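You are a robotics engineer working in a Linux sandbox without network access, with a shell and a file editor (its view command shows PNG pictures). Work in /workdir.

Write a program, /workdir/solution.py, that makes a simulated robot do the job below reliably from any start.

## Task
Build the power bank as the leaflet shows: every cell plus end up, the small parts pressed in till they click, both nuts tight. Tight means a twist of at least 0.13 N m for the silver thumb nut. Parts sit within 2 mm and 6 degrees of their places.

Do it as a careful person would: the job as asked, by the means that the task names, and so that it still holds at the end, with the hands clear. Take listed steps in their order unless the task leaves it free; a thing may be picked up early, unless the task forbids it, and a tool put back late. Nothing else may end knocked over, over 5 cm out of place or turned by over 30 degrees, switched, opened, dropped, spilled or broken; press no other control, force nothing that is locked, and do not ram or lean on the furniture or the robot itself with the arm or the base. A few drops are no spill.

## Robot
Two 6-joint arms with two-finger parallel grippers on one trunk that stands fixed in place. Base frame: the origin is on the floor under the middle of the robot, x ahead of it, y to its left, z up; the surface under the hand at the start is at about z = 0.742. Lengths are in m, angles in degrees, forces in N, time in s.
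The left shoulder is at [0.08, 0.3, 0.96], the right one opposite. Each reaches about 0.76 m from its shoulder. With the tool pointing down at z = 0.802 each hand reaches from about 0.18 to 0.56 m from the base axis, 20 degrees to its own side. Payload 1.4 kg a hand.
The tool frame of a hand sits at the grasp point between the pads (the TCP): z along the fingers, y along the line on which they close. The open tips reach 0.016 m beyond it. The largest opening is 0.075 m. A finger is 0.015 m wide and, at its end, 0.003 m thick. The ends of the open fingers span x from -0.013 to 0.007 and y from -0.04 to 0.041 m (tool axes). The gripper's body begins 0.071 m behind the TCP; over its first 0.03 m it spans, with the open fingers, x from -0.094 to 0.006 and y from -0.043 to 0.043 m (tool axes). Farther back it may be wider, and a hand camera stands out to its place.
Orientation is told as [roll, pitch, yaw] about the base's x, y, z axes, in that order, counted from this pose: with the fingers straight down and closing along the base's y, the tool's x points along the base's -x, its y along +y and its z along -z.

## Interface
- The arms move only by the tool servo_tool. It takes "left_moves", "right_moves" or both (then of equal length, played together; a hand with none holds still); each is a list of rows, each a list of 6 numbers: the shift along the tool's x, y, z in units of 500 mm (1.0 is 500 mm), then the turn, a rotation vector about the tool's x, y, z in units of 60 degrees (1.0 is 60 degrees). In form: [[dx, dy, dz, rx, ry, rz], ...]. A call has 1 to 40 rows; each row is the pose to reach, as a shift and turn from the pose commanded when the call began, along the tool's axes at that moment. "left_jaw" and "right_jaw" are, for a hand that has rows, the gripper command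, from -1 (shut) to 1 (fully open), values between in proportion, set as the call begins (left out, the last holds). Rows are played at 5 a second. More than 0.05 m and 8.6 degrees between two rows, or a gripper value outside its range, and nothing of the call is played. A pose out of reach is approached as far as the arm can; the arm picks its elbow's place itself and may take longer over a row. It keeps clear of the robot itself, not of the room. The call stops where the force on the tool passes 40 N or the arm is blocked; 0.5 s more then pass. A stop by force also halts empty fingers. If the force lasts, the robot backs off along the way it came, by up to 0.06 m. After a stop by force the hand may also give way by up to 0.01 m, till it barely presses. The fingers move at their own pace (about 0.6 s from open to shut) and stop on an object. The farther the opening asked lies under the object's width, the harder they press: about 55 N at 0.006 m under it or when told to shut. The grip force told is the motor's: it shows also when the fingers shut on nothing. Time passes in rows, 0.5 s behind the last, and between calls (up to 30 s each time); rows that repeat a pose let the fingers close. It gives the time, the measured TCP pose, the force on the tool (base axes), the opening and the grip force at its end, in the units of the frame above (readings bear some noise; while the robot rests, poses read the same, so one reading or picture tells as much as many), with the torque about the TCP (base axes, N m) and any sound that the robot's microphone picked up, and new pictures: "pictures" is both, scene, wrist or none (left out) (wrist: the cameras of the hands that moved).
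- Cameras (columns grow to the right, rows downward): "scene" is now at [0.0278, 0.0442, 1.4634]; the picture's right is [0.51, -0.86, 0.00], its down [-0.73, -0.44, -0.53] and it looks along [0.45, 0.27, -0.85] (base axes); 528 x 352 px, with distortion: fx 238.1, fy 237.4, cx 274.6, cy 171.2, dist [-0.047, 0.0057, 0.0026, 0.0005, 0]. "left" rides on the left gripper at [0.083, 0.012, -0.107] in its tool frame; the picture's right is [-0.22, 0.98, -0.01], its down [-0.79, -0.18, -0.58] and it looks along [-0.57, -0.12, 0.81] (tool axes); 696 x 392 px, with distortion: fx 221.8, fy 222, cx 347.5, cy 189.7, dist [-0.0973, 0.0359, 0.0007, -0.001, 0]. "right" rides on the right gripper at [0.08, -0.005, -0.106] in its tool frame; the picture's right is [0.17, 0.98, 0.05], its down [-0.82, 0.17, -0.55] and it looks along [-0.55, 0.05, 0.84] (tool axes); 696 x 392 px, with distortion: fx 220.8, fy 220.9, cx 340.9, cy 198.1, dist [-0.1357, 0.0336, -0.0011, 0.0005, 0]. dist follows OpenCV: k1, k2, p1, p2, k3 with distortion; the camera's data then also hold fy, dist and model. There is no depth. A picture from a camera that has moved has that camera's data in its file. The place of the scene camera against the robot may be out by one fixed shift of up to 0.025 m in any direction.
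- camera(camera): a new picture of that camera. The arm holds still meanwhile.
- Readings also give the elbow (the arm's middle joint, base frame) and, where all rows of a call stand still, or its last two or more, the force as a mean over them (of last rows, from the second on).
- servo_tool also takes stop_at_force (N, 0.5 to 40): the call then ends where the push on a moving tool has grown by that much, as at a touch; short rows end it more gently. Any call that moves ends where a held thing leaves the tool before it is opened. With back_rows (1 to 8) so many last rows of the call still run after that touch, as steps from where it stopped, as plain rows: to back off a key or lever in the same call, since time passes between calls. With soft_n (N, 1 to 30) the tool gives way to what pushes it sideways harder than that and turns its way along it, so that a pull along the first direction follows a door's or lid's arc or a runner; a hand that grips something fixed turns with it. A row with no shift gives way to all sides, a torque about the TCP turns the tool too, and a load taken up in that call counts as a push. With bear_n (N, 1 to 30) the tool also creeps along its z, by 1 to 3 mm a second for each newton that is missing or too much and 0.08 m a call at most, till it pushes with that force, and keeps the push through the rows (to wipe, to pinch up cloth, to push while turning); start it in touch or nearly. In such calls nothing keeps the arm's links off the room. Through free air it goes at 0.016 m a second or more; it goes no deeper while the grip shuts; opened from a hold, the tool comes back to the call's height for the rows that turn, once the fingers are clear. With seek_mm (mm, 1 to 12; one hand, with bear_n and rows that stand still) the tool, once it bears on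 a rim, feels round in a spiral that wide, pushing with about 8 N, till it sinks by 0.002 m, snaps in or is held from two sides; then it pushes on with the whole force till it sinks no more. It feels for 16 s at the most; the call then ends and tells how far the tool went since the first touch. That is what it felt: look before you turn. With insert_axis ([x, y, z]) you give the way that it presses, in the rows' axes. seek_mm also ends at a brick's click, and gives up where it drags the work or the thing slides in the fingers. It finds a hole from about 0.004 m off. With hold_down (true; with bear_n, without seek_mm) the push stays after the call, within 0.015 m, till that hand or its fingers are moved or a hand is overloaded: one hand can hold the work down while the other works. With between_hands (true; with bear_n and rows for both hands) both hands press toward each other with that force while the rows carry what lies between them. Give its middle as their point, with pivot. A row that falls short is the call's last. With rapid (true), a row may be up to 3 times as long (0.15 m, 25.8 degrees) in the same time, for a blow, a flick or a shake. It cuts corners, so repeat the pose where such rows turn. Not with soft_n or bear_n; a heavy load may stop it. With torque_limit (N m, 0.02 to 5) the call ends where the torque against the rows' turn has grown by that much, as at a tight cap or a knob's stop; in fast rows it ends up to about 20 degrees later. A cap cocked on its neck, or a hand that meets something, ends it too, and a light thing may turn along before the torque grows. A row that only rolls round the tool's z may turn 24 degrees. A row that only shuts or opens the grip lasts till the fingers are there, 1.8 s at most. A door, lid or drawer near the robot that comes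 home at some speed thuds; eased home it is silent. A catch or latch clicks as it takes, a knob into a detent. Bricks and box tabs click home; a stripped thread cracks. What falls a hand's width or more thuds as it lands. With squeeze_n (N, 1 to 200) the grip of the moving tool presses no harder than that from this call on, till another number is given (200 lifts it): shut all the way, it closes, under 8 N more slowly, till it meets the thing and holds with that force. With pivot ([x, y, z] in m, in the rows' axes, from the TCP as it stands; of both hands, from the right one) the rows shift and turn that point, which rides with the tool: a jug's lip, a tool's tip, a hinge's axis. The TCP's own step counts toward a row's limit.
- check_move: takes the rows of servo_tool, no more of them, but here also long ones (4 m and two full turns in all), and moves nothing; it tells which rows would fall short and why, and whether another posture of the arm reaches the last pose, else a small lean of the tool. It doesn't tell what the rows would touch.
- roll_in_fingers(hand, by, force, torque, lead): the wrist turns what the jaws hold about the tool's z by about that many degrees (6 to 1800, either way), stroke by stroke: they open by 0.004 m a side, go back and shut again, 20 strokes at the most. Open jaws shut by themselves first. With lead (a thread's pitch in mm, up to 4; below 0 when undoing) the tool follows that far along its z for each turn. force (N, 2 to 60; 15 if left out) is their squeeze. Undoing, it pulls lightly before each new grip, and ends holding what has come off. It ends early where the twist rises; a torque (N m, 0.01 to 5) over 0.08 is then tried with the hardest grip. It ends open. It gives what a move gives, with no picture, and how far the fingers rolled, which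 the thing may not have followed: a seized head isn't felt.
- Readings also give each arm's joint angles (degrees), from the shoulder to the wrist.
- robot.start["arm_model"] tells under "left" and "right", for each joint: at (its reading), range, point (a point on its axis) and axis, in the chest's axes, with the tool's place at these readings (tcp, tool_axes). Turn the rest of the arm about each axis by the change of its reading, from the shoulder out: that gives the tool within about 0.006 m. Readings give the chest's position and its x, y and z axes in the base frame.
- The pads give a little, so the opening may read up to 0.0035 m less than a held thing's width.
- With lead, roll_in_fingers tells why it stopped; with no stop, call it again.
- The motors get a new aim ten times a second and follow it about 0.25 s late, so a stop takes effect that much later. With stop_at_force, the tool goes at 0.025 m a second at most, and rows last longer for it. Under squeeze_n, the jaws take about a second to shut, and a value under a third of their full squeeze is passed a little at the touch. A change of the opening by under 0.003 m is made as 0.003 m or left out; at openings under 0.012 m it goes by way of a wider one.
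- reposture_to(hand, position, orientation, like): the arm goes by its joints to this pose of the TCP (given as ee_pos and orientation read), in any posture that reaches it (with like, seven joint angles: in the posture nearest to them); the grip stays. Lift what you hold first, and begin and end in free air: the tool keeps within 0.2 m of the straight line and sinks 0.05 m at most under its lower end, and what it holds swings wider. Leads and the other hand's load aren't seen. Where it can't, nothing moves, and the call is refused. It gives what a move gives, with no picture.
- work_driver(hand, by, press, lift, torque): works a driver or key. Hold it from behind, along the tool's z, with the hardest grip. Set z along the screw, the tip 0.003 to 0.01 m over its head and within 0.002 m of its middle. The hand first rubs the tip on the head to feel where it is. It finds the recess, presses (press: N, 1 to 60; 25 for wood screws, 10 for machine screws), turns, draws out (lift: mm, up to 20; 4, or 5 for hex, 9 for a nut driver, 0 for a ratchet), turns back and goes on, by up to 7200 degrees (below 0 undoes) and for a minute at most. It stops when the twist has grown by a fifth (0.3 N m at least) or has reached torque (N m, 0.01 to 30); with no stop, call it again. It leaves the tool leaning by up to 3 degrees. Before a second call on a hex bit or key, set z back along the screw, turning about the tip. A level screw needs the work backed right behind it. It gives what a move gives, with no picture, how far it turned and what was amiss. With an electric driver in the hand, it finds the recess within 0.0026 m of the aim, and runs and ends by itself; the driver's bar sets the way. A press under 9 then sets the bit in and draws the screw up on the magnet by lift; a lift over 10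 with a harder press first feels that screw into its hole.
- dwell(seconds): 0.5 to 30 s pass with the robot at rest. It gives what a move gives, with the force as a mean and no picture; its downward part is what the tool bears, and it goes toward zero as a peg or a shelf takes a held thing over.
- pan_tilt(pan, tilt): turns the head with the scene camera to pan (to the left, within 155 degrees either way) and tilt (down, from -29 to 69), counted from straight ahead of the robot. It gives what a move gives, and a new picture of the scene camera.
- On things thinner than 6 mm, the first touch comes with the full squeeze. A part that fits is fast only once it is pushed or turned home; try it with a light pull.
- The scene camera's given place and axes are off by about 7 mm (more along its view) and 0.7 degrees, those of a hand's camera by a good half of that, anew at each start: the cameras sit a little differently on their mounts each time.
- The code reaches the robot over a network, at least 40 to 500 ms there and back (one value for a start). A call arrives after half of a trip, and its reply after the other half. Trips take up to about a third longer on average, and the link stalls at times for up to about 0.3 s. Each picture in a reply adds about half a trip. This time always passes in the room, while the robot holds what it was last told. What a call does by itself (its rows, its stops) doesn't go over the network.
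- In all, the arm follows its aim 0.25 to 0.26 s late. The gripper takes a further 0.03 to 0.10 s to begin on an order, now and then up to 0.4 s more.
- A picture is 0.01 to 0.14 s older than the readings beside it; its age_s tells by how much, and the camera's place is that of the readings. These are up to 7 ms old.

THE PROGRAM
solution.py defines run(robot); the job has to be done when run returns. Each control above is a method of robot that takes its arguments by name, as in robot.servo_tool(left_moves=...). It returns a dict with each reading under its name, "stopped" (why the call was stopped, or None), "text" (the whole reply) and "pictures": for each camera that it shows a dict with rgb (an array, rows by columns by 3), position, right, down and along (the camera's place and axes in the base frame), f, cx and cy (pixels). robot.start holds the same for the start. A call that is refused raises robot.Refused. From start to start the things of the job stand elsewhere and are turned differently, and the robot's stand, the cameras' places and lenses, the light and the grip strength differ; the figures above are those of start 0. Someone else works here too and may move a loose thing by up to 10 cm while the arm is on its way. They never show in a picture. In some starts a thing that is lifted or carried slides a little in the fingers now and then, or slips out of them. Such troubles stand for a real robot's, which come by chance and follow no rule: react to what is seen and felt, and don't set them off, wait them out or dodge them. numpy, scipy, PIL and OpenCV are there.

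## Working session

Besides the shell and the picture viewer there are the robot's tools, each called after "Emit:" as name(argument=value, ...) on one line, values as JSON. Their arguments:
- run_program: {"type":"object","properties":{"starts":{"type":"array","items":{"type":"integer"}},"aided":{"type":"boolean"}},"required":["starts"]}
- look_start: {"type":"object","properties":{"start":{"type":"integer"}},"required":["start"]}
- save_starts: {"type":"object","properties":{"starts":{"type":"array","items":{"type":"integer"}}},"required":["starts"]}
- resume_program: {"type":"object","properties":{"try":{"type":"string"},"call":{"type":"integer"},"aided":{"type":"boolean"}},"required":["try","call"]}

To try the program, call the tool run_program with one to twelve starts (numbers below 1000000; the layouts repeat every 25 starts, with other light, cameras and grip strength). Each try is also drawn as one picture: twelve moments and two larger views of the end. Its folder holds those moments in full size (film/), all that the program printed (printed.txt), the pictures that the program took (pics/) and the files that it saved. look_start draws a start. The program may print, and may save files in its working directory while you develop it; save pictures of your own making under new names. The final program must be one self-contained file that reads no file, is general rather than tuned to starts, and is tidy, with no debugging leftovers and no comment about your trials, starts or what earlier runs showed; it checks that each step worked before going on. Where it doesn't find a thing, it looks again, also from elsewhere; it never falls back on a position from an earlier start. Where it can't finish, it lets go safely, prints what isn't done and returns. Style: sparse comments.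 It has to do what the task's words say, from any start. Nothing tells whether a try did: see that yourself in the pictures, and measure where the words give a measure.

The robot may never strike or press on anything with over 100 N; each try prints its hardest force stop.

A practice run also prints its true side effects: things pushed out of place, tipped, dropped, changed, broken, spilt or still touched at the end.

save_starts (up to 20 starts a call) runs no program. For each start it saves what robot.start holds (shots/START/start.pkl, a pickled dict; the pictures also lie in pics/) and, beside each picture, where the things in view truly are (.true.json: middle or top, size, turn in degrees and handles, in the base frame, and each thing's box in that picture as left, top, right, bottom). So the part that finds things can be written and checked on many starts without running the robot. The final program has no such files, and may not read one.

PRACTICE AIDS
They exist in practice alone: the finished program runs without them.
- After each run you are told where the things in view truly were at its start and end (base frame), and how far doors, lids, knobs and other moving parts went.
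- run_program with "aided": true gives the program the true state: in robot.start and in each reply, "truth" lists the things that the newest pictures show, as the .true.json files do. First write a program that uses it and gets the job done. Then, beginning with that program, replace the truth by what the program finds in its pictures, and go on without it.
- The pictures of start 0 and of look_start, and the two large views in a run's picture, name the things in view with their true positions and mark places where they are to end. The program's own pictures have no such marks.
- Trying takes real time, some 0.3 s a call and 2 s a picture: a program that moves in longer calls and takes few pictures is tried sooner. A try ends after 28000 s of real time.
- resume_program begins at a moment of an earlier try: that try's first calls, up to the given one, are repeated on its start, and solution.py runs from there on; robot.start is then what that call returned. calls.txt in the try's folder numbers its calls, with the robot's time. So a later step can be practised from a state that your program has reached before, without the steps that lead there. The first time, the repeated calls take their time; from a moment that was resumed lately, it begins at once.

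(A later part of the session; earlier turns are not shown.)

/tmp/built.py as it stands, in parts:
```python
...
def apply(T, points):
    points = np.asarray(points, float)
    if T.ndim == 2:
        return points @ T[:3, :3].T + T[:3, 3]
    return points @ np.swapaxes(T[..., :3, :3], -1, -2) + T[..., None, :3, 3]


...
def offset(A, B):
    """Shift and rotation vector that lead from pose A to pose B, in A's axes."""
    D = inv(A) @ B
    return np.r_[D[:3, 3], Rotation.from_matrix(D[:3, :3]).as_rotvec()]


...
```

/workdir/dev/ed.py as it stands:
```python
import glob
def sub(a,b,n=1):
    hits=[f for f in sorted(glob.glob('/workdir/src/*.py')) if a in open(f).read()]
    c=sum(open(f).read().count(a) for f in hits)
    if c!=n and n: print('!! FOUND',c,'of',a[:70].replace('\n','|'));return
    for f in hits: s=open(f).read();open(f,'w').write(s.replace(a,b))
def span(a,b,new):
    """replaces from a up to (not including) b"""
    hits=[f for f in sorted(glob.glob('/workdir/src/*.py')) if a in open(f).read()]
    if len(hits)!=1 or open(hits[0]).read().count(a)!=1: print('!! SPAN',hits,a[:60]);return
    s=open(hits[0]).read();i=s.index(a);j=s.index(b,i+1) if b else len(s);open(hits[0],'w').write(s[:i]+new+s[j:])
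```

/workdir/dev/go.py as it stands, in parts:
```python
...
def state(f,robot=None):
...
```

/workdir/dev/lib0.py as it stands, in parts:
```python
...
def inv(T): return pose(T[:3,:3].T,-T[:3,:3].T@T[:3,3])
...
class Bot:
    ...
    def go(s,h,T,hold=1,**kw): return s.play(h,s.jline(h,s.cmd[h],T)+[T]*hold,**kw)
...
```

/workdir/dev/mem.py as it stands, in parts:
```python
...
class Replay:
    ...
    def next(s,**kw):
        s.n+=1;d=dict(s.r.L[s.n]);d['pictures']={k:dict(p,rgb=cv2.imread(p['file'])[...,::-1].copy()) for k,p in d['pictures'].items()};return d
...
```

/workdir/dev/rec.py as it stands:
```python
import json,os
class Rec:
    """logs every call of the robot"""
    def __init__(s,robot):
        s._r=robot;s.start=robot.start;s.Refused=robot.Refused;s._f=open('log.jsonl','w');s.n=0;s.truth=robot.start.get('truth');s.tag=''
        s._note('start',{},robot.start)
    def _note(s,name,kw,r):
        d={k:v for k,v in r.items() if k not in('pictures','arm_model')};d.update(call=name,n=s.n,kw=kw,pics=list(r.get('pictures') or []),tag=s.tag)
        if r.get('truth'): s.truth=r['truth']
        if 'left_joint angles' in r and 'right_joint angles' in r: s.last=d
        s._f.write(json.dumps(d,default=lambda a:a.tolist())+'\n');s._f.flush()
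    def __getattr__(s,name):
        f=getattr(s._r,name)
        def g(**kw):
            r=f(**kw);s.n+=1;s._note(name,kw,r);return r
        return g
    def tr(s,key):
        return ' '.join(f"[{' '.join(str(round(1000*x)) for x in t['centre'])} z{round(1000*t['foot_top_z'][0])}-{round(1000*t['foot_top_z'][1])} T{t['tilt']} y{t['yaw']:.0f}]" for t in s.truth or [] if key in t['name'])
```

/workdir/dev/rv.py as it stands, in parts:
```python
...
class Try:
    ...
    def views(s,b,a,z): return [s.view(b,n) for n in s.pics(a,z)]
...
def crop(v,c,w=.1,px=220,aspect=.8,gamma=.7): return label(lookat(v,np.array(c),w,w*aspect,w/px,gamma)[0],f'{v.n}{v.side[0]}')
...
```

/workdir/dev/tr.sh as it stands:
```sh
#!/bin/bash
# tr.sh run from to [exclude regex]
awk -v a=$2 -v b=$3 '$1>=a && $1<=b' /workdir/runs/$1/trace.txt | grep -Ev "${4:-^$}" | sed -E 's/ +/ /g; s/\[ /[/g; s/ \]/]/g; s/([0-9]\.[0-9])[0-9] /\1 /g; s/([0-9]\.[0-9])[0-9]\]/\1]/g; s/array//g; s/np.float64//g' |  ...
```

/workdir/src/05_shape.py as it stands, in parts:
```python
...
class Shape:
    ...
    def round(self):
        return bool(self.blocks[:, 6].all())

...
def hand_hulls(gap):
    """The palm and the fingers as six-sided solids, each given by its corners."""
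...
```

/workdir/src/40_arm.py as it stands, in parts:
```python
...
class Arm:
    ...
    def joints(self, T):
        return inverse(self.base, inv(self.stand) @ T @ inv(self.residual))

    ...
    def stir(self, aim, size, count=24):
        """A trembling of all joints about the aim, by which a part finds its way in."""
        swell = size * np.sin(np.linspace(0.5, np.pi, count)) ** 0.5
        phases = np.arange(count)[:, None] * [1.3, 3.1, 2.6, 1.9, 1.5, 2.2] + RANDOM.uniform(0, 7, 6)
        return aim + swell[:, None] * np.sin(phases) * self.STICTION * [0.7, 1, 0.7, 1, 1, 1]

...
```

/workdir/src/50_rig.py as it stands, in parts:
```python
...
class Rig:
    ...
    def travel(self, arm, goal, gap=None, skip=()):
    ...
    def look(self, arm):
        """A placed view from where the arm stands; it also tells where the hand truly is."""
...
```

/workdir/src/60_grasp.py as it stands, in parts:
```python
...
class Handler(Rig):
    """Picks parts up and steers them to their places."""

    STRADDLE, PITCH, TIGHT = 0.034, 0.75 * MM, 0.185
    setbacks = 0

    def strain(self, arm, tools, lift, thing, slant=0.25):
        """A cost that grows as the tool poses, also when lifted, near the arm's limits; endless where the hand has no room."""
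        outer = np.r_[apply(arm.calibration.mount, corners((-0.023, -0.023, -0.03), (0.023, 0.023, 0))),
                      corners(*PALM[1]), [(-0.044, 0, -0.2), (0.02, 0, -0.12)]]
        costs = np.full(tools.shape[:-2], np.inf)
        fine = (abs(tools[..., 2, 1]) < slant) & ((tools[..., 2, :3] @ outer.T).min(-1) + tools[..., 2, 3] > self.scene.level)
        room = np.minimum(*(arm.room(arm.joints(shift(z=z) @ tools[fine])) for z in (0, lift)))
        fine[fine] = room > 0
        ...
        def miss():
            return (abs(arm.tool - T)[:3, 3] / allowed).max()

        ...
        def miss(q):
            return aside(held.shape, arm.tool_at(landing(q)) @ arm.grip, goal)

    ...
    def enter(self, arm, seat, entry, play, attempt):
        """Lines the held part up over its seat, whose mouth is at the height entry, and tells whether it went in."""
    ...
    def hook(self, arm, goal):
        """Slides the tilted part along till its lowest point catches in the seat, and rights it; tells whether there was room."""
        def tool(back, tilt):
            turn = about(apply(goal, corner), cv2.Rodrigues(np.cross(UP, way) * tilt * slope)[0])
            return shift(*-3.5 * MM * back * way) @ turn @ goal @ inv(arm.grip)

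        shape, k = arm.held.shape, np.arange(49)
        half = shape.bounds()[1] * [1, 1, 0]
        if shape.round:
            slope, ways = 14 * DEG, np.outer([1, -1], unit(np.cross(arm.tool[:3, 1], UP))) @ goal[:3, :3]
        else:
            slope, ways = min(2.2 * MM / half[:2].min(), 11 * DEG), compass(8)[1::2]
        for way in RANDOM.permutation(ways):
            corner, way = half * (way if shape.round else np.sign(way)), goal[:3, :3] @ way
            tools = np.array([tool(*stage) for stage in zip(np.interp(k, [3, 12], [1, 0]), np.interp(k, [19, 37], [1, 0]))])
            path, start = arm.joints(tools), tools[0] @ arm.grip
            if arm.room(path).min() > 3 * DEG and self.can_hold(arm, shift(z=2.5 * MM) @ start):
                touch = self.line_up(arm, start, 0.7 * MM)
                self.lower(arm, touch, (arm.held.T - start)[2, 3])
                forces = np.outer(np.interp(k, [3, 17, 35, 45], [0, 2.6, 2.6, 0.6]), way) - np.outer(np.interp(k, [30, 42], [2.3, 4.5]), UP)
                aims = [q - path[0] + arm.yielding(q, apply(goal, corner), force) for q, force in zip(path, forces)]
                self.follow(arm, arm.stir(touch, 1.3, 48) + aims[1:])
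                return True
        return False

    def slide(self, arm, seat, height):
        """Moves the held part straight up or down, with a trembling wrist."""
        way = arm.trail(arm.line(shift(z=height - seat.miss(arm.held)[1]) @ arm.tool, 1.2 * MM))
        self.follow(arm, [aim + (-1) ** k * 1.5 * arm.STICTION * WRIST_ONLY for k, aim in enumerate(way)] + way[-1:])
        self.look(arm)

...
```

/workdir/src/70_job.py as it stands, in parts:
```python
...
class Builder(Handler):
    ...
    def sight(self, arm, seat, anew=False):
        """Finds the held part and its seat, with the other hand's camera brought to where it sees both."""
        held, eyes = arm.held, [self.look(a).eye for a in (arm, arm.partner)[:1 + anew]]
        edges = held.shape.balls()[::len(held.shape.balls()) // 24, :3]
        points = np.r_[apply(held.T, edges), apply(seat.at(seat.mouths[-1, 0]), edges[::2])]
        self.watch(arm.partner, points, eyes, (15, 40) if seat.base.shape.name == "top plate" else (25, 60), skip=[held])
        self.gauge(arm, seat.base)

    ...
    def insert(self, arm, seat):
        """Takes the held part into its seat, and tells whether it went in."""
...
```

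```bash
cd /workdir && python dev/tt.py 050_start212 chip 739 802 0.5; cat dev/tt.py
```

```text
740 [516 -1 833 z827 T12 y-93] 742 [518 2 837 z831 T13 y-92] 744 [518 -1 837 z831 T13 y-93] 746 [519 0 838 z833 T13 y-93] 748 [518 -1 831 z825 T12 y-93] 749 [509 -12 830 z827 T0 y-93] 750 [509 -11 830 z827 T2 y-93] 752 [509 -11 837 z834 T2 y-93] 755 [516 -4 833 z830 T1 y-93] 757 [516 -5 833 z830 T1 y-93] 759 [515 -5 830 z827 T1 y-93] 760 [515 -4 830 z827 T1 y-93] 761 [517 -6 830 z827 T1 y-93] 762 [517 -4 830 z827 T1 y-93] 764 [517 -4 829 z826 T1 y-93] 769 [517 -4 832 z829 T1 y-93] 775 [515 -6 834 z831 T2 y-93] 781 [516 -1 839 z834 T10 y-94] 783 [515 -3 832 z827 T10 y-94] 785 [514 -2 833 z828 T10 y-94] 787 [514 -2 832 z827 T10 y-94] 788 [522 -18 831 z827 T2 y-94] 789 [521 -18 830 z827 T3 y-94] 791 [523 -16 837 z834 T3 y-94] 794 [518 0 835 z830 T9 y-92] 796 [518 -1 835 z830 T9 y-92] 798 [519 -1 831 z826 T9 y-92] 799 [508 -14 830 z826 T4 y-92] 800 [510 -12 830 z826 T5 y-92] 802 [509 -13 836 z832 T5 y-92] 
"""tt.py run key from to : prints the truth of things when it changes"""
import sys,json
def log(run): return [json.loads(l) for l in open(f'/workdir/runs/{run}/log.jsonl')]
def fmt(t): return f"[{' '.join(str(round(1000*x)) for x in t['centre'])} z{round(1000*t['foot_top_z'][0])} T{t['tilt']} y{t['yaw']:.0f}]"
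if __name__=='__main__':
    run,key,a,b=sys.argv[1:5];tol=float(sys.argv[5])/1000 if len(sys.argv)>5 else .0015;seen=[]
    for d in log(run):
        for t in d.get('truth') or []:
            if key in t['name'] and not any(o['name']==t['name'] and max(abs(x-y) for x,y in zip(o['centre'],t['centre']))<tol and abs(o['tilt']-t['tilt'])<3 for o in seen):
                seen.append(t)
                if int(a)<=d['n']<=int(b): print(d['n'],fmt(t),end=' ')
    print()
```

```bash
cd /workdir && cat src/40_arm.py; grep -n "charge board" -A14 src/05_shape.py | head -70
```

```text
# ---------------------------------------------------------------- moving an arm

SHOULDER_ONLY, WRIST_ONLY = np.eye(6)[1], np.arange(6) > 2


class Arm:
    """An arm driven joint by joint. Its angles are true ones, unless they are called readings."""

    STICTION = DEG * np.array([0.4, 1.0, -0.9, 0.65, 0.6, 0.55])
    DRAG = DEG * np.array([0.25, 0.8, 0.52, 0.47, 0.46, 0.42])
    STIFFNESS = np.array([75, 70, 70, 15, 10, 10])

    def __init__(self, robot, side):
        self.robot, self.side, self.outward = robot, side, 1 if side == "left" else -1
        self.base = np.array([0.06, 0.3 * self.outward, 0.96])
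        self.read(robot.start)
        self.command, self.aim = self.read_pose, self.reading
        self.calibration = Calibration(self.base, inv(self.read_pose) @ camera_pose(robot.start["pictures"][side]))
        self.lens = Lens(robot.start["pictures"][side])
        self.bias, self.residual = DEG * np.array([0, -0.25, 0, 0, 0, 0]), np.eye(4)
        self.held, self.grip, self.width, self.heard, self.view = None, None, 0.0, "", None
        self.rest, self.partner, self.sure_grip = self.reading, None, None

    def read(self, reply):
        angles, s = DEG * np.array(reply[self.side + "_joint angles"]), -self.outward
        self.reading = (angles[[0, 1, 3, 4, 5, 6]] - [0, 0, 0, 0, np.pi / 2, 0]) * [s, 1, 1, 1, s, s]
        R = Rotation.from_euler("xyz", reply[self.side + "_orientation"], degrees=True).as_matrix()
        self.read_pose = pose(R * [-1, 1, -1], reply[self.side + "_ee_pos"])
        self.gap = reply[self.side + "_finger_gap"]
        self.force, self.torque = np.array(reply[self.side + "_force"]), np.array(reply[self.side + "_ft_torque"])

    @property
    def clicked(self):
        return "snap" in self.heard or "click" in self.heard

    @property
    def q(self):
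        return self.reading + self.calibration.error(self.reading)

    @property
    def tool(self):
        return self.tool_at(self.q)

    @property
    def stand(self):
        return shift(*self.calibration.drift(self.reading)) @ self.calibration.stand

    def locate(self):
        self.residual = inv(self.stand @ forward(self.base, self.q)) @ self.view.tool

    def tool_at(self, q):
        return self.stand @ forward(self.base, q) @ self.residual

    def joints(self, T):
        return inverse(self.base, inv(self.stand) @ T @ inv(self.residual))

    def way(self, tools):
        """Joint angles for poses that the tool is to pass without a look, allowing for its drift."""
        drift = self.calibration.drift
        return self.joints(pose(p=drift(self.reading) - drift(self.reading + self.joints(tools) - self.q)) @ tools)

    def beside(self, centre, aside=55, distance=0.245, lean=10, turn=0, z=1.0):
        """The joints for a pose whose bearing lies outward of the centre's; left to itself, the pose of rest."""
        s = self.outward
        bearing = s * min(s * np.arctan2(*(centre - self.base)[1::-1]) + aside * DEG, (55 if distance < 0.25 else 40) * DEG)
        place = (*(self.base + distance * rot(2, bearing)[:, 0])[:2], z)
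        return self.joints(pose(tool_axes(bearing + s * turn * DEG, lean * DEG), place))

    def room(self, q):
        return np.minimum(joint_room(q), joint_room(q - self.calibration.values[:6]))

    def aim_for(self, q):
        return q - self.calibration.error(q - self.calibration.values[:6]) + self.bias

    def line(self, T, step=6 * MM):
        """Joint angles along a straight way of the tool."""
        move = offset(self.tool, T)
        count = int(max(norm(move[:3]), 0.15 * norm(move[3:])) / step) + 1
        return self.joints(self.tool @ nudges(np.linspace(0 * move, move, count + 1)[1:]))

    def towards(self, T):
        """The small joint step that brings the tool to the pose, damped where the arm is stretched."""
        weights = np.repeat([1, 0.15], 3)
        J = jacobian(self.base, self.q) * weights[:, None]
        error = (offset(self.tool, T).reshape(2, 3) @ self.tool[:3, :3].T).ravel() * weights
        return np.linalg.solve(J.T @ J + 0.025 ** 2 * np.eye(6), J.T @ error)

    def wrist_step(self, miss):
        """The small step of the wrist that best cancels the miss, a function of the joints."""
        q = self.q
        J = np.array([(miss(q + step) - miss(q)) * 1000 for step in np.diag(WRIST_ONLY) / 1000]).T
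        return np.linalg.solve(J.T @ J + 1e-4 * np.eye(6), -J.T @ miss(q))

    def swung(self, q, height):
        """The joints after the shoulder alone has raised the tool."""
        return q + SHOULDER_ONLY * height / jacobian(self.base, q)[2, 1]

    def yielding(self, q, point, force):
        """How far the aims must lie beyond the joints to exert the force at the point."""
        return force @ jacobian(self.base, q, point)[:3] / self.STIFFNESS

    def hand(self, gap=None, load=None):
        """Balls that cover the hand, its camera and a load, in the tool's frame."""
        shape, grip = load or (self.held and self.held.shape, self.grip)
        parts = [gripper_balls(round(self.gap if gap is None else gap, 3)), moved(self.calibration.mount, CAMERA_BALLS)]
        return np.concatenate(parts + ([moved(grip, shape.balls())] if shape else []))

    def balls(self, q, hand):
        T, joints, _ = chain(self.base, q)
        links = [np.c_[np.linspace(joints[k], joints[k + 1], 6), [radius] * 6] for k, radius in ((1, 0.06), (2, 0.06), (3, 0.05))]
        return moved(self.stand, np.concatenate(links + [moved(T @ self.residual, hand)]))

    def play(self, aims, gap=None, **options):
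        """Sends the motors through the given aims; returns why that was cut short, if it was."""
        steps, self.view = [(self.aim, self.command)], None
        for aim in aims:
            start, move = steps[-1][0], offset(steps[-1][1], forward(self.base, aim))
            count = int(max(norm(move[:3]) / 0.028, norm(move[3:]) / (8 * DEG), abs(aim - start)[:5].max() / (4 * DEG))) + 1
            steps += [(a, forward(self.base, a)) for a in np.linspace(start, aim, count + 1)[1:]]
        if gap is not None:
            options[self.side + "_jaw"] = float(np.clip(gap / 0.0375 - 1, -1, 1))
        for k in range(1, len(steps), 40):
            rows = [(offset(self.command, T) / np.repeat([0.5, 60 * DEG], 3)).tolist() for _, T in steps[k:k + 40]]
            reply = self.robot.servo_tool(**{self.side + "_moves": rows}, **options)
            self.aim, self.command = steps[k:k + 40][-1]
            self.read(reply)
            self.heard += str(reply.get("heard") or "")
            if reply["stopped"] or "out of reach" in reply["text"]:
                trace("STOP", reply["stopped"], reply["text"].partition("out of reach")[2][:150])
                self.let_up(reply)
                return reply["stopped"] or f"the {self.side} arm fell short"
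        return None

    def let_up(self, reply):
        """Commands the pose that is read, so that the command is known again."""
        for arm in (self, self.partner)[:2 if reply["stopped"] else 1]:
            arm.read(reply)
            arm.aim, arm.command = arm.reading, arm.read_pose
        with contextlib.suppress(self.robot.Refused):
            self.read(self.robot.reposture_to(hand=self.side, position=reply[self.side + "_ee_pos"],
                                              orientation=reply[self.side + "_orientation"],
                                              like=reply[self.side + "_joint angles"]))

    def trail(self, path):
        """Aims that lead the joints along the path in spite of their friction."""
        path = np.array([self.q, *path])
        leads = self.DRAG * np.tanh((path[1:] - path[np.maximum(np.arange(len(path) - 1) - 4, 0)]) / (0.3 * DEG))
        return [self.aim_for(q) - self.bias / 2 + lead for q, lead in zip(path[1:], leads)]

    def shiver(self, aim, joints=1.0, size=2.2, count=14):
        """A fading shiver, which leaves sticky joints at their aim."""
        return [aim + k * self.STICTION * joints for k in np.linspace(size, 0.6, count) * (-1) ** np.arange(count)] + [aim]

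    def stir(self, aim, size, count=24):
        """A trembling of all joints about the aim, by which a part finds its way in."""
        swell = size * np.sin(np.linspace(0.5, np.pi, count)) ** 0.5
        phases = np.arange(count)[:, None] * [1.3, 3.1, 2.6, 1.9, 1.5, 2.2] + RANDOM.uniform(0, 7, 6)
        return aim + swell[:, None] * np.sin(phases) * self.STICTION * [0.7, 1, 0.7, 1, 1, 1]

    def picture(self):
        picture = self.robot.camera(camera=self.side)["pictures"][self.side]
        return View(picture, self.calibration, self.reading, self.gap)
142:PARTS = {"pink cell": 4, "green cell": 4, "sleeve": 1, "contact plate": 1, "top plate": 1, "charge board": 1,
143-         "lamp chip": 1, "button": 1, "dome": 1, "port block": 1, "nut": 2}
144:ON_RISERS = "contact plate", "top plate", "charge board", "lamp chip"
145-# The angles about its x at which a part can also come to rest.
146:LIES = {"pink cell": [90], "green cell": [90], "sleeve": [90], "contact plate": [180], "charge board": [180],
147-        "lamp chip": [180, 90], "port block": [180, 90], "nut": [180, 90, 57], "button": [180, 90, 67], "dome": [180, 90, 62]}
148-
149-
150-def make_shapes():
151-    shapes = {name: Shape(name) for name in ("holder", "jig", "holder in jig", "rack", *PARTS)}
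152-    for holder in shapes["holder"], shapes["holder in jig"]:
153-        holder.block(16.2, 22, 111, 48.6, weights=(1, 0, 0)).block(0, 16.2, 115.6, 54, weights=(0.3, 0.3, 0.7))
154-        holder.line((-20, -27.5, 9.6), (20, -27.5, 9.6)).line((-20, -27.4, 15.8), (20, -27.4, 15.8))
155-        holder.paint("yellow", (-15, -5, 5, 15), [-27.5], [13]).paint("black", range(-42, 43, 21), (-19, 0, 19), [22])
156-        for at in POCKETS:
157-            holder.rim(22, 18.2, 18.2, 6.2, at)
158-        for at in STUDS:
159-            holder.block(22, 99, 4, at=at, weights=(0, 1, 0))
160-    for jig in shapes["jig"], shapes["holder in jig"]:
--
176:    board = shapes["charge board"].slab(1.3, 2.6, 69.8, 35.8).solid(0, 1.3, 60, 28)
177-    board.solid(2.6, 5.7, 6, 6, BUTTON_AT).rim(5.7, 6.2, 6.2, at=BUTTON_AT)
178-    board.paint("black", (-6, 2), (-4, 4), [3]).paint("black", (21, 27), (-10, 0, 10), [3])
179-    board.paint("blue", (-32, -17), (-10, 10), [2.8]).paint("blue", (-12, -2, 8), (-15.5, 15.5), [2.8])
180-    for at, size in (LAMP_AT, np.array([18, 18])), (PORT_AT, np.array([16.3, 30.2])):
181-        board.rim(3, *size, at=at).guides(2.6, 4.6, *size, 6.4, 2, at)
182-        board.paint("white", *(at + (size / 2 + 1.4) * [[-1], [1]]).T, [4.6])
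183-    chip = shapes["lamp chip"].block(0, 5, 18, 18, weights=(1, 0.2, 0.4)).rim(5.6, 13.7)
184-    chip.paint("yellow", (-3, 0, 3), (-3, 0, 3), [5.5]).paint("white", (-5, 5), (-5, 5), [0])
185-    port = shapes["port block"].block(0, 14.8, 16, 29.8)
186-    port.paint("white", (-5, 0, 5), (-12.5, 0, 12.5), [15]).paint("white", (-4, 4), (-10, 0, 10), [0])
187-    port.paint("dim", (-3.5, 0, 3.5), (-7, 7), [15]).paint("white", [0], (-2, 0, 2), [12])
188-    for y in (-7.1, 7.1):
189-        port.rim(15.2, 12.6, 5.6, at=(0, y))
190-    sleeve = shapes["sleeve"].rim(70, 116, 54).rim(70, 112, 49.6, weight=0.5).rim(0, 116, 54)
```

```bash
cd /workdir && grep -n "def guides" -A14 src/05_shape.py; ls runs/050_start212/pics | head -40; python dev/tt.py 050_start212 chip 802 917 0.5; python dev/tt.py 050_start212 port 925 950 0.5
```

```text
74:    def guides(self, low, high, w, h, length, wall, at=(0, 0)):
75-        for x, y in corners((-0.5, -0.5), (0.5, 0.5)):
76-            a, b, back = at[0] + x * (w + 1 + wall), at[1] + y * (h + 1 + wall), length - wall
77-            self.slab(low, high, length, wall, (a - back * x, b), 0.4).slab(low, high, wall, length, (a, b - back * y), 0.4)
78-        return self
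79-
80-    def paint(self, colour, xs, ys, zs):
81-        self.spots[colour] = np.r_[self.spots.get(colour, np.zeros((0, 3))), list(itertools.product(xs, ys, zs))]
82-        return self
83-
84-    @property
85-    def round(self):
86-        return bool(self.blocks[:, 6].all())
87-
88-    @functools.cached_property
1001_right.json
1001_right.png
1008_right.json
1008_right.png
1011_left.json
1011_left.png
1012_right.json
1012_right.png
1015_scene.json
1015_scene.png
791_right.json
791_right.png
792_right.json
792_right.png
796_right.json
796_right.png
798_right.json
798_right.png
799_left.json
799_left.png
802_right.json
802_right.png
804_right.json
804_right.png
806_right.json
806_right.png
808_right.json
808_right.png
812_right.json
812_right.png
814_right.json
814_right.png
815_left.json
815_left.png
817_right.json
817_right.png
819_right.json
819_right.png
824_right.json
824_right.png
802 [509 -13 836 z832 T5 y-92] 808 [515 -3 835 z832 T1 y-91] 810 [517 -1 839 z836 T1 y-91] 812 [517 -1 837 z834 T1 y-91] 814 [516 -2 830 z827 T1 y-91] 816 [519 -1 831 z828 T1 y-91] 819 [515 -7 833 z830 T1 y-92] 822 [515 -5 836 z831 T10 y-91] 824 [515 -4 836 z831 T10 y-91] 826 [513 -5 834 z829 T11 y-91] 828 [513 -5 833 z828 T10 y-91] 829 [519 5 831 z827 T1 y-91] 830 [519 6 830 z827 T3 y-91] 832 [519 6 834 z831 T3 y-91] 838 [520 -5 835 z830 T9 y-93] 840 [516 -5 832 z827 T8 y-92] 842 [519 -3 835 z830 T8 y-92] 844 [517 -5 833 z828 T8 y-92] 846 [516 -5 831 z827 T8 y-92] 847 [505 8 830 z827 T4 y-91] 848 [505 7 830 z827 T4 y-91] 850 [504 6 834 z830 T4 y-91] 853 [519 -3 833 z830 T3 y-92] 855 [518 -2 836 z832 T4 y-92] 857 [518 -2 830 z827 T3 y-92] 859 [514 -2 830 z827 T4 y-92] 860 [522 2 831 z827 T4 y-92] 861 [521 -1 830 z827 T3 y-92] 863 [518 -3 832 z829 T3 y-92] 865 [580 -185 765 z761 T3 y-88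] 866 [579 -184 766 z762 T3 y-88] 868 [581 -184 760 z757 T3 y-88] 870 [581 -184 757 z754 T0 y-88] 898 [582 -182 757 z754 T0 y-88] 901 [517 -6 838 z835 T1 y-94] 904 [517 -6 832 z827 T12 y-94] 906 [518 -6 833 z828 T12 y-94] 908 [518 -7 833 z827 T12 y-94] 910 [518 -6 830 z825 T12 y-94] 911 [516 -4 828 z825 T2 y-94] 915 [516 -5 828 z825 T0 y-93] 
926 [514 -31 844 z836 T2 y87] 931 [516 -28 840 z830 T11 y87] 933 [516 -28 835 z825 T11 y87] 934 [513 -31 834 z826 T1 y87] 935 [514 -31 834 z826 T1 y87] 938 [515 -31 833 z826 T1 y87] 941 [515 -31 832 z825 T1 y87] 942 [515 -30 833 z825 T1 y87] 
```

```bash
cd /workdir && cat dev/ch.py; cat dev/rv.py | head -80
```

```text
"""true offsets at each depth/driven line of a step: ch.py step key run..."""
from rv import *
import re
step,key=int(sys.argv[1]),sys.argv[2]
for run in sys.argv[3:]:
    t=Try(run);L=open(t.dir+'/trace.txt').read().split('\n')
    a=int(next(l for l in L if f'ADV {step} ' in l).split()[0]);z=int(next(l for l in L if f'ADV {step+1} ' in l or 'END' in l).split()[0])
    b=t.state(a+1);R=b.scene.holder.T[:3,:3];st=STEPS[step];sc=b.scene.holder.shape.scale
    base=t.truth(st.base,a-10,a)[0];mid=lambda n:np.add(*b.scene.shapes[n].bounds())[2]/2
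    end=np.array(base['centre'])+R@(sc*np.array([*st.at,st.z]))+UP*(mid(st.name)-mid(st.base));o=[]
    for l in L:
        if re.match(r'\d+ +(depth|driven)',l) and a<int(l.split()[0])<=z:
            n=int(l.split()[0]);c=[x for x in t.truth(key,n-1,n) if norm(x['centre']-end)<.03];w=re.sub(r'[\[\]]',' ',l).split()
            d=(np.subtract(c[0]['centre'],end)@R/MM).round(0).astype(int) if c else '???'
            o.append(f"{n}{w[-1][:2] if w[1]=='depth' else 'DR'}({' '.join(str(round(float(x),1)) for x in w[2:5])}|{d[0]} {d[1]} {d[2]} T{c and c[0]['tilt']})")
    print(run,len(o),*o[:int(os.environ.get('N',14))],'..',o[-1])
"""offline replay of a logged try"""
import sys;sys.path.insert(0,'/workdir/dev')
from go import *
import tt
env.trace=lambda *a:None
def loud(*keys): env.trace=lambda *a:(not keys or a[0].strip() in keys) and print(*a)
class Try:
    def __init__(s,run):
        s.run=run if '_' in run else run.replace('.','_start');s.dir=f'/workdir/runs/{s.run}';L=load(s.dir,False)
        s.L={d['n']:d for d in L};s.marks=sorted(int(os.path.basename(f)[:-4]) for f in glob.glob(s.dir+'/st/*'));s._X=None
    def state(s,call):
        b=state(f'{s.dir}/st/{max([m for m in s.marks if m<=call] or s.marks[:1])}.pkl');return b
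    def pics(s,a,z): return [n for n in range(a,z+1) if n in s.L and set(s.L[n]['pictures'])-{'scene'} and s.L[n]['call']=='camera']
    def view(s,b,n):
        d=s.L[n];a=next(a for a in b.arms if a.side in d['pictures']);p=dict(d['pictures'][a.side]);p['rgb']=cv2.imread(p['file'])[...,::-1].copy()
        for x in b.arms: x.read(d)
        a.view=None;a.picture=lambda:View(p,a.calibration,a.reading,a.gap);v=b.look(a);del a.picture;v.n,v.side=n,a.side;return v
    def views(s,b,a,z): return [s.view(b,n) for n in s.pics(a,z)]
    def truth(s,key,a,z=None):
        """true things, as last seen in the calls a..z"""
        out=[]
        for n in range(a,(z or a)+1):
            for t in s.L.get(n,{}).get('truth') or []:
                if key in t['name']: out=[o for o in out if o['name']!=t['name'] or norm(np.subtract(o['centre'],t['centre']))>.008 and ('cell' in t['name'] or 'nut' in t['name'])]+[t]
        return out
    @property
    def X(s):
        if s._X is None:
            import io
            with contextlib.redirect_stdout(io.StringIO()): s._X=compare(s.state(0).scene,s.truth('',0,s.marks[0]))
        return s._X
    def where(s,t): return apply(s.X,t['centre'])
def label(im,t): cv2.putText(im,str(t),(2,11),0,.4,(0,255,255));return im
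def crop(v,c,w=.1,px=220,aspect=.8,gamma=.7): return label(lookat(v,np.array(c),w,w*aspect,w/px,gamma)[0],f'{v.n}{v.side[0]}')
def out(ims,width=1400):
    os.system('rm -f /workdir/v/a.png');sheet(ims,'/workdir/v/a.png',width)
os.system('rm -f /workdir/v/a.png')
def track(t,key,a,z,T,mid,near=.04,tol=.7):
    """true middle of things near the seat pose T, in its frame (mm), and tilt"""
    o,last=[],[]
    for n in range(a,z+1):
        now=[(apply(inv(T),t.where(x))/MM-[0,0,mid],x) for x in t.truth(key,n)];now=[x for x in now if norm(x[0][:2])<near/MM]
        for p,x in now:
            if not any(norm(p-q)<tol for q in last): o.append(f"{n}[{p[0]:.1f} {p[1]:.1f} {p[2]:.1f} T{x['tilt']}]")
        if now: last=[p for p,_ in now]
    print(' '.join(o))
```

```bash
cd /workdir && cat dev/go.py; cat dev/sol_dev.py; cat solution.py
```

```text
from env import *
import env,json,traceback
from rec import Rec
import ctypes;trim=ctypes.CDLL(None).malloc_trim
def key(r): return [*r['left_joint angles'],*r['right_joint angles'],r['time']/100]
class Dev(Builder):
    def advance(s,seat):
        r=s.robot;s.seat,s.calls=seat,r.n;V=[a.view for a in s.arms]
        for o in [s]+s.arms: o.robot=o.view=None
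        f=os.path.abspath(f'st/{r.n}.pkl');pickle.dump(s,open(f,'wb'))
        print(json.dumps([f,key(r.last)]),file=open('/workdir/runs/index.txt','a'))
        for o in [s]+s.arms: o.robot=r
        for a,v in zip(s.arms,V): a.view=v
        env.trace('ADV',len(s.scene.stack)-1,seat.name,'t',round(r.last['time']),'cpu',round(time.process_time()))
        if r.last['time']>s.cap: raise Cap(len(s.scene.stack)-1)
        trim(0)
        return Builder.advance(s,seat)
def state(f,robot=None):
    b=restore(f.replace('/workdir/runs/','').replace('.pkl',''),robot,Dev)
    for a in b.arms:
        c=a.calibration
        if len(c.values)==24:
            n=Calibration(c.base,c.given_mount);n.cov[:24,:24]=c.cov;c.cov,c.prior,c.spread,c.values=n.cov,n.prior,n.spread,np.r_[c.values,np.zeros(9)]
            b.scene.boards=[x for x in b.scene.boards if .3<x.T[2,2]<.7]+[fence(b.scene.holder)]
    if not hasattr(b,'leads'):
        b.leads,b.lost,b.in_the_way=[],[],None
        for x in b.scene.things: x.dubious,x.origin=False,None
    return b
class Cap(Exception): pass
def run(robot,upto=18,more=99,job=None,cap=5200):
    Dev.cap=cap+robot.start['time']
    robot=Rec(robot);f=open('trace.txt','w');os.makedirs('st',exist_ok=True)
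    env.trace=lambda *a:print(robot.n,*a,file=f,flush=True)
    try:
        if robot.start['time']>1:
            I=[json.loads(l) for l in open('/workdir/runs/index.txt')];p,k=min(I,key=lambda i:norm(np.subtract(i[1],key(robot.start))))
            env.trace('RESUME',p,norm(np.subtract(k,key(robot.start))));b=state(p,robot);S=env.Seat
            def once(*a): env.Seat=S;return b.seat
            if any(a.held for a in b.arms): env.Seat=once
        else: b=Dev(robot);b.take_stock();trim(0)
        try:
            st=STEPS[0]
            if job: job(b);more=0
            for st in STEPS[len(b.scene.stack)-1:upto][:more]: b.carry_out(st)
            print('built',len(b.scene.stack)-1)
        except Trouble as e: print('FAIL',len(b.scene.stack)-1,st.name,e)
        except Cap as e: print('CAP',e)
        b.withdraw()
    except Exception: print(traceback.format_exc()[-700:]);env.trace(traceback.format_exc())
    robot.camera(camera='scene');env.trace('END',round(robot.last['time']))
import sys
sys.path.insert(0, '/workdir/dev')
import go
def run(robot): go.run(robot)
import sys
sys.path.insert(0, '/workdir/dev')
import go
def run(robot): go.run(robot,more=2,cap=500)
```

```bash
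cd /workdir && python - <<'E'
import sys;sys.path.insert(0,'dev')
from ed import *
sub("np.interp(k, [3, 12], [1, 0]), np.interp(k, [19, 37], [1, 0])","np.interp(k, [6, 15], [1, 0]), np.interp(k, [22, 38], [1, 0])")
sub("""forces = np.outer(np.interp(k, [3, 17, 35, 45], [0, 2.6, 2.6, 0.6]), way) - np.outer(np.interp(k, [30, 42], [2.3, 4.5]), UP)""",
"""forces = np.outer(np.interp(k, [8, 20, 38, 46], [0, self.HOOK[1], self.HOOK[1], 0.5]), way) - self.HOOK[0] * UP""")
sub("arm.stir(touch, 1.3, 48)","arm.stir(touch, self.HOOK[2], 48)")
sub("    setbacks = 0\n","    setbacks, HOOK = 0, (4.5, 1.5, 1.3)\n")
E
cat > dev/exp_hook.py <<'E'
from env import *
import env
def make(key,sets,rounds):
    def job(b):
        arm=next(a for a in b.arms if a.held);seat=b.seat;b.look(arm)
        b.travel(arm, arm.joints(seat.at(seat.hover) @ inv(arm.grip)));b.focus=seat.base
        def tr():
            t=[t for t in b.robot.last.get('truth') or [] if key in t['name']]
            return t and (np.round(np.array(t[0]['centre'])/MM).astype(int).tolist(),round(t[0]['foot_top_z'][0]/MM),t[0]['tilt'],round(t[0]['yaw']))
        for r in range(rounds):
            for h in sets:
                b.HOOK=h;arm.heard=''
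                b.sight(arm,seat);mouth,play=seat.mouths[0]
                ok=b.enter(arm,seat,mouth,play,0)
                print(b.robot.n,h,ok,tr(),(offset(seat.at(mouth),arm.held.T)[:3]/MM).round(1),arm.heard,flush=True)
                if arm.clicked: return
                b.slide(arm, seat, max(mouth, seat.miss(arm.held)[1]) + 5 * MM)
    return job
E
cat > solution.py <<'E'
import sys
sys.path.insert(0, '/workdir/dev')
import go,exp_hook
def run(robot): go.run(robot,job=exp_hook.make('chip',[(4.5,1.2,1.3),(4.5,2.2,1.3),(7,2.2,1.3),(7,1.2,1.8)],6))
E
grep -n "last" dev/rec.py | head
```

```text
10:        if 'left_joint angles' in r and 'right_joint angles' in r: s.last=d
```

Emit:
resume_program(try="049_start212", call=731, aided=true)

```text
start 212: the program ran to its end; ended at 2469 s after 312 calls; force stops 0; side effects: none; picture: runs/051_start212/film.png
truly, at the start (base frame, m): pink round cell middle [0.402, 0.165, 0.78], turned -95.0 degrees; pink round cell middle [0.438, 0.266, 0.78], turned -54.0 degrees; pink round cell middle [0.472, 0.232, 0.78], turned 102.0 degrees; pink round cell middle [0.369, 0.2, 0.78], turned 26.0 degrees; green round cell middle [0.437, 0.198, 0.78], turned 165.0 degrees; green round cell middle [0.63, 0.086, 0.775], turned 65.0 degrees; green round cell middle [0.404, 0.233, 0.78], turned 18.0 degrees; green round cell middle [0.334, 0.166, 0.78], turned -17.0 degrees; teal case sleeve middle [0.616, 0.164, 0.778], turned 156.0 degrees; yellow contact plate middle [0.648, -0.218, 0.757], turned 94.0 degrees; black top plate middle [0.659, -0.024, 0.757], turned 98.0 degrees; blue charge board middle [0.576, -0.186, 0.757], turned -75.0 degrees; white port block middle [0.444, -0.079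, 0.751], turned 91.0 degrees; square lamp chip middle [0.578, -0.324, 0.757], turned -97.0 degrees; silver thumb nut middle [0.633, -0.304, 0.754], turned -162.0 degrees; silver thumb nut middle [0.674, -0.328, 0.754], turned -106.0 degrees
truly, at the end (base frame, m): pink round cell middle [0.525, -0.038, 0.787], turned -59.0 degrees; pink round cell middle [0.528, 0.023, 0.787], turned 121.0 degrees; green round cell middle [0.507, 0.004, 0.787], turned 56.0 degrees; green round cell middle [0.505, -0.037, 0.787], turned 28.0 degrees; green round cell middle [0.506, -0.016, 0.787], turned -95.0 degrees; green round cell middle [0.507, 0.024, 0.787], turned -60.0 degrees; teal case sleeve middle [0.575, 0.206, 0.778], turned 157.0 degrees; yellow contact plate middle [0.517, -0.007, 0.821], turned -93.0 degrees; black top plate middle [0.659, -0.024, 0.757], turned 98.0 degrees; blue charge board middle [0.517, -0.007, 0.825], turned -93.0 degrees; white port block middle [0.444, -0.079, 0.751], turned 91.0 degrees; square lamp chip middle [0.577, -0.188, 0.757], turned -75.0 degrees; silver thumb nut middle [0.634, -0.303, 0.754], turned -161.0 degrees; silver thumb nut middle [0.676, -0.327, 0.754], turned -104.0 degrees; white lamp dome middle [0.35, -0.058, 0.753], turned -33.0 degrees; red push button middle [0.436, -0.05, 0.751], turned 151.0 degrees
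747 (4.5, 1.2, 1.3) False ([511, -9, 830], 826, 4, -93) [ 3.9  6.2 -1.3] 
756 (4.5, 2.2, 1.3) True ([515, -3, 829], 826, 1, -93) [ 1.5 -1.3 -0.9] 
767 (7, 2.2, 1.3) True ([518, -3, 830], 827, 0, -94) [-2.1 -0.9  0.3] 
782 (7, 1.2, 1.8) True ([517, -7, 831], 827, 5, -93) [-2.2  2.9  0.9] 
793 (4.5, 1.2, 1.3) True ([515, -4, 829], 826, 1, -93) [ 0.4  0.3 -0.7] 
806 (4.5, 2.2, 1.3) True ([515, -6, 830], 826, 4, -93) [0.6 2.4 0. ] 
815 (7, 2.2, 1.3) True ([517, -5, 830], 826, 2, -93) [-1.9  0.7 -0.6] 
826 (7, 1.2, 1.8) True ([515, -6, 829], 826, 2, -94) [ 0.9  0.8 -0.1] 
835 (4.5, 1.2, 1.3) False ([509, -13, 830], 827, 2, -93) [-1.4  7.5 -3.1] 
850 (4.5, 2.2, 1.3) True ([517, -6, 830], 826, 3, -94) [-1.6  1.   0.1] 
865 (7, 2.2, 1.3) True ([517, -4, 829], 826, 1, -93) [-1.  -0.8 -0.5] 
876 (7, 1.2, 1.8) True ([515, -6, 830], 826, 2, -95) [ 0.5  2.5 -0.3] 
887 (4.5, 1.2, 1.3) True ([515, -4, 830], 826, 1, -93) [ 0.3 -1.  -0.2] 
900 (4.5, 2.2, 1.3) True ([515, -3, 830], 827, 2, -93) [ 0.3 -0.7  0. ] 
913 (7, 2.2, 1.3) True ([517, -5, 829], 826, 1, -94) [-1.7  1.1 -0.1] 
928 (7, 1.2, 1.8) True ([515, -6, 829], 826, 0, -95) [ 0.1  1.1 -0.1] 
946 (4.5, 1.2, 1.3) True ([515, -4, 830], 826, 4, -95) [ 0.1 -0.7  0.4] 
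957 (4.5, 2.2, 1.3) False ([508, -10, 830], 826, 6, -93) [5.8 6.9 0.6] 
970 (7, 2.2, 1.3) True ([516, -6, 829], 826, 3, -94) [-0.   1.2  0.2] 
986 (7, 1.2, 1.8) True ([514, -3, 830], 827, 2, -93) [ 1.2 -1.3 -0.2] 
996 (4.5, 1.2, 1.3) True ([515, -4, 830], 827, 0, -95) [ 0.9 -1.1  0.2] 
1009 (4.5, 2.2, 1.3) True ([515, -3, 830], 826, 6, -95) [-0.2 -1.   0.3] 
1018 (7, 2.2, 1.3) True ([516, -3, 830], 827, 3, -95) [-1.2 -1.   0.5] 
1031 (7, 1.2, 1.8) True ([514, -6, 830], 827, 1, -95) [2.3 1.2 0.4] 
built 10
```

```bash
cd /workdir && W=150 dev/tr.sh 049_start212 715 745 'trim' | head -30; dev/r <<'E'
t=Try('049.212');b=t.state(731);arm=next(a for a in b.arms if a.held)
H=hand_hulls(0.018)
for name,g in ('049',arm.grip),('050',next(a for a in Try('050.212').state(900).arms if a.held).grip):
    P=apply(inv(g),np.concatenate(H[[3,4,9,10]]))/MM
    print(name,P[np.argsort(P[:,2])[:8]].round(1).tolist())
t=Try('051.212');ims=[]
c=b.seat.at()[:3,3]
for v in t.views(b,748,770): ims.append(crop(v,c+4*MM*UP,.06,300))
out(ims[:12],1250)
E
```

```text
716 miss [-0.5 -1.2 -2.8] 1.1 297
718 press 8 [-4.5 -3.7 6.6] 
719 press 15 [1.6 1.9 17.8] 
720 press 21 [0.3 0.3 20.9] snap
724 inspect charge board [0.2 -0.3 -0.2 0.2 0.3 0.1] [51, 49, 41] 0.5 0
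724 ADV 9 charge board t 1694 cpu 118
724 ADV 10 lamp chip t 1694 cpu 118
724 plan lamp chip [575.1 -334.1 745.7] right 1.6 30
726 seen [2.2 0.0 -0.0] 0.6 0.9 309
728 miss [0.9 -0.7 0.5] 0.2 277
728 seen [-0.1 0.1 0.1] 0.5 0.9 277
730 gap 16.2 17.4
731 gauge [-0.7 0.2 -0.0 0.4 0.8 0.0] [52] 0.8 None
731 ADV 10 lamp chip t 1709 cpu 119
738 gauge [0.7 -0.7 -0.0 -1.2 -4.2 -0.0] [56, 48] 0.8 (([-0.22, -0.12, 0.2]), 0.73, [37, 62], (0.22))
740 miss [-1.4 1.4 -3.6] 1.4 154
742 miss [-0.8 1.4 0.0] 0.6 160
049 [[0.8, 11.8, 1.6], [0.8, 8.8, 1.7], [0.8, -9.2, 1.8], [0.8, -12.2, 1.8], [-10.6, 11.8, 7.9], [-10.6, 8.8, 7.9], [-10.6, -9.2, 8.1], [-10.6, -12.2, 8.1]]
050 [[-0.5, -10.9, 1.8], [-0.5, -7.9, 1.8], [-0.4, 10.1, 2.1], [-0.3, 13.1, 2.1], [-10.4, -11.0, 10.2], [-10.4, -8.0, 10.3], [-10.3, 10.0, 10.5], [-10.2, 13.0, 10.5]]
```

View /workdir/v/a.png

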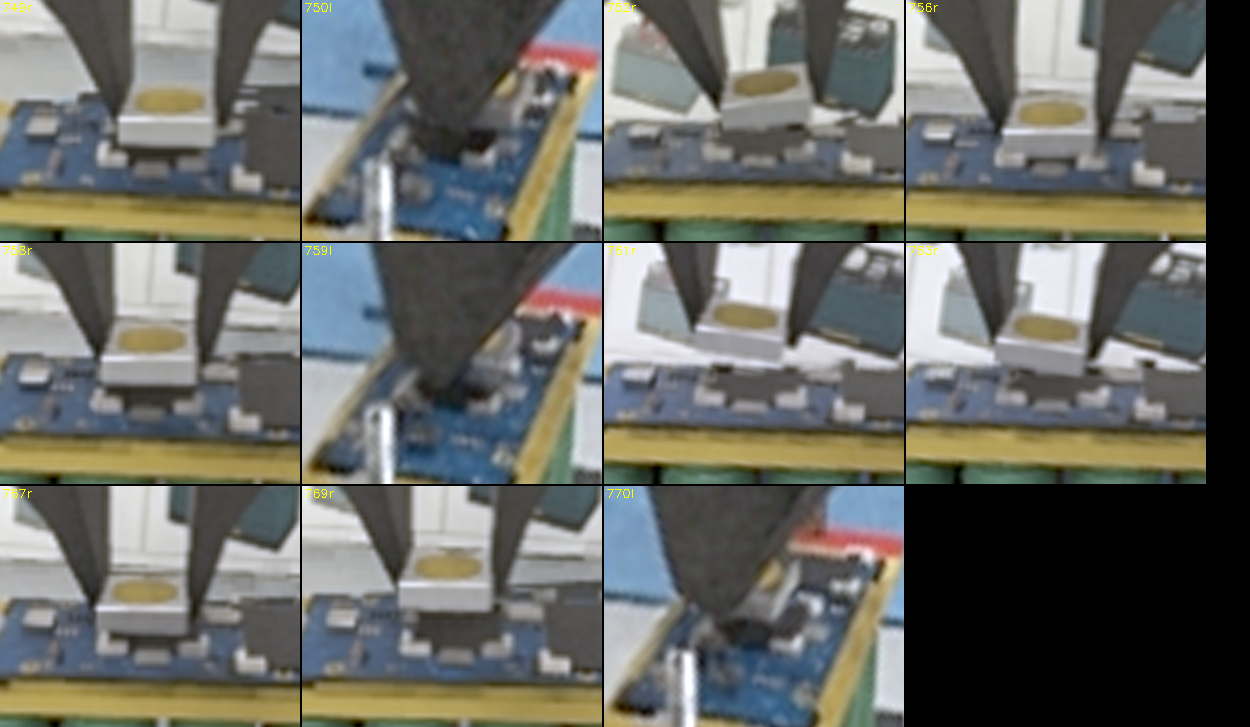

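```bash
cd /workdir && grep -n "def hand_hulls" -B14 -A22 src/*.py | cut -d- -f3- | head -70; grep -n "def lookat" -A12 dev/*.py | cut -d- -f3-
```

```text
    def doubt(self, flat, height, tilt, turn):
        """Sets how far the pose may be off, in millimetres and degrees about the vertical."""
        R = np.kron(np.eye(2), self.T[:3, :3])
        self.cov = R.T @ np.diag(np.r_[MM * np.array([flat, flat, height]), DEG * np.array([tilt, tilt, turn])] ** 2) @ R
        return self


# Sections through a finger along the tool's z: z, back x, front x, thickness.
FINGER = MM * np.array([[14.2, -6.5, 6.5, 3], [0, -20, 6.5, 5], [-21, -40, 6.5, 10], [-31, -50, 6.5, 13],
                        [-44, -70, 6.5, 17], [-52, -92, 6.5, 19], [-72, -92, 6.5, 20]])
PALM = MM * np.array([[[-96, -45, -105], [8, 45, -70]], [[-75, -45, -72], [-10, 45, -60]],
                      [[-80, -36, -200], [-8, 36, -105]]])


src/05_shape.py:254:def hand_hulls(gap):
    """The palm and the fingers as six-sided solids, each given by its corners."""
    hulls = [corners(*box)[[0, 2, 4, 6, 1, 3, 5, 7]] for box in PALM]
    for side in (-1, 1):
        rings = [corners((back, side * gap / 2, z), (front, side * (gap / 2 + thick), z))[::2]
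                 for z, back, front, thick in FINGER]
        hulls += [np.r_[a, b] for a, b in zip(rings, rings[1:])]
    return np.array(hulls)


def cover(hull, spacing, radius):
    """Balls spread over the faces of a six-sided solid."""
    grid = hull.reshape(2, 2, 2, 3)
    for _ in range(3):
        grid = np.linspace(*grid, int(norm(grid[1] - grid[0]).max() / spacing) + 2, axis=2)
    outer = np.ones(grid.shape[:3], bool)
    outer[1:-1, 1:-1, 1:-1] = False
    return np.c_[grid[outer], np.full(outer.sum(), radius)]


CAMERA_BALLS = cover(corners((-0.021, -0.021, -0.03), (0.021, 0.021, 0)), 15 * MM, 6 * MM)


dev/env.py:55:def lookat(v,c,w,h,res,gamma=0.7,im=None):
    """re-projects a view onto an upright virtual camera looking at c; returns picture and projector"""
    z=unit(np.array(c)-v.eye);x=unit(np.cross(z,UP));y=np.cross(z,x);d=norm(c-v.eye)
    gx,gy=np.meshgrid(np.arange(-w/2,w/2,res),np.arange(-h/2,h/2,res));uv=v.project(c+gx[...,None]*x+gy[...,None]*y)
    a=sample(v.rgb,uv,cv2.INTER_CUBIC).astype('f')*(150/np.median(v.rgb[v.free>0][::20],0));a[((uv<0)|(uv>v.lens.size)).any(-1)]=0
    def pr(P):
        Q=np.asarray(P)-v.eye;return (np.stack([Q@x,Q@y],-1)*d/(Q@z)[...,None]+[w/2,h/2])/res
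    return (255*np.clip(a/255,0,1)**gamma).astype(np.uint8)[...,::-1].copy(),pr
NAMES={'black top plate':'top plate','blue charge board':'charge board','green round cell':'green cell','pink round cell':'pink cell','silver thumb nut':'nut','square lamp chip':'lamp chip','teal case sleeve':'sleeve','white port block':'port block','yellow contact plate':'contact plate','white lamp dome':'dome','red push button':'button'}
def show(v,things,others=(),px=240,gamma=0.7,w=None,c=None,aspect=0.8):
    t=things[0];w=w or 2.3*t.radius;im,pr=lookat(v,t.middle if c is None else c,w,w*aspect,w/px,gamma)
    for t,col in zip(things,[(0,0,255),(0,255,0),(255,0,255)]*9):
        for u in pr(apply(t.T,outline(v,t,{*others,*things})[0])):
```

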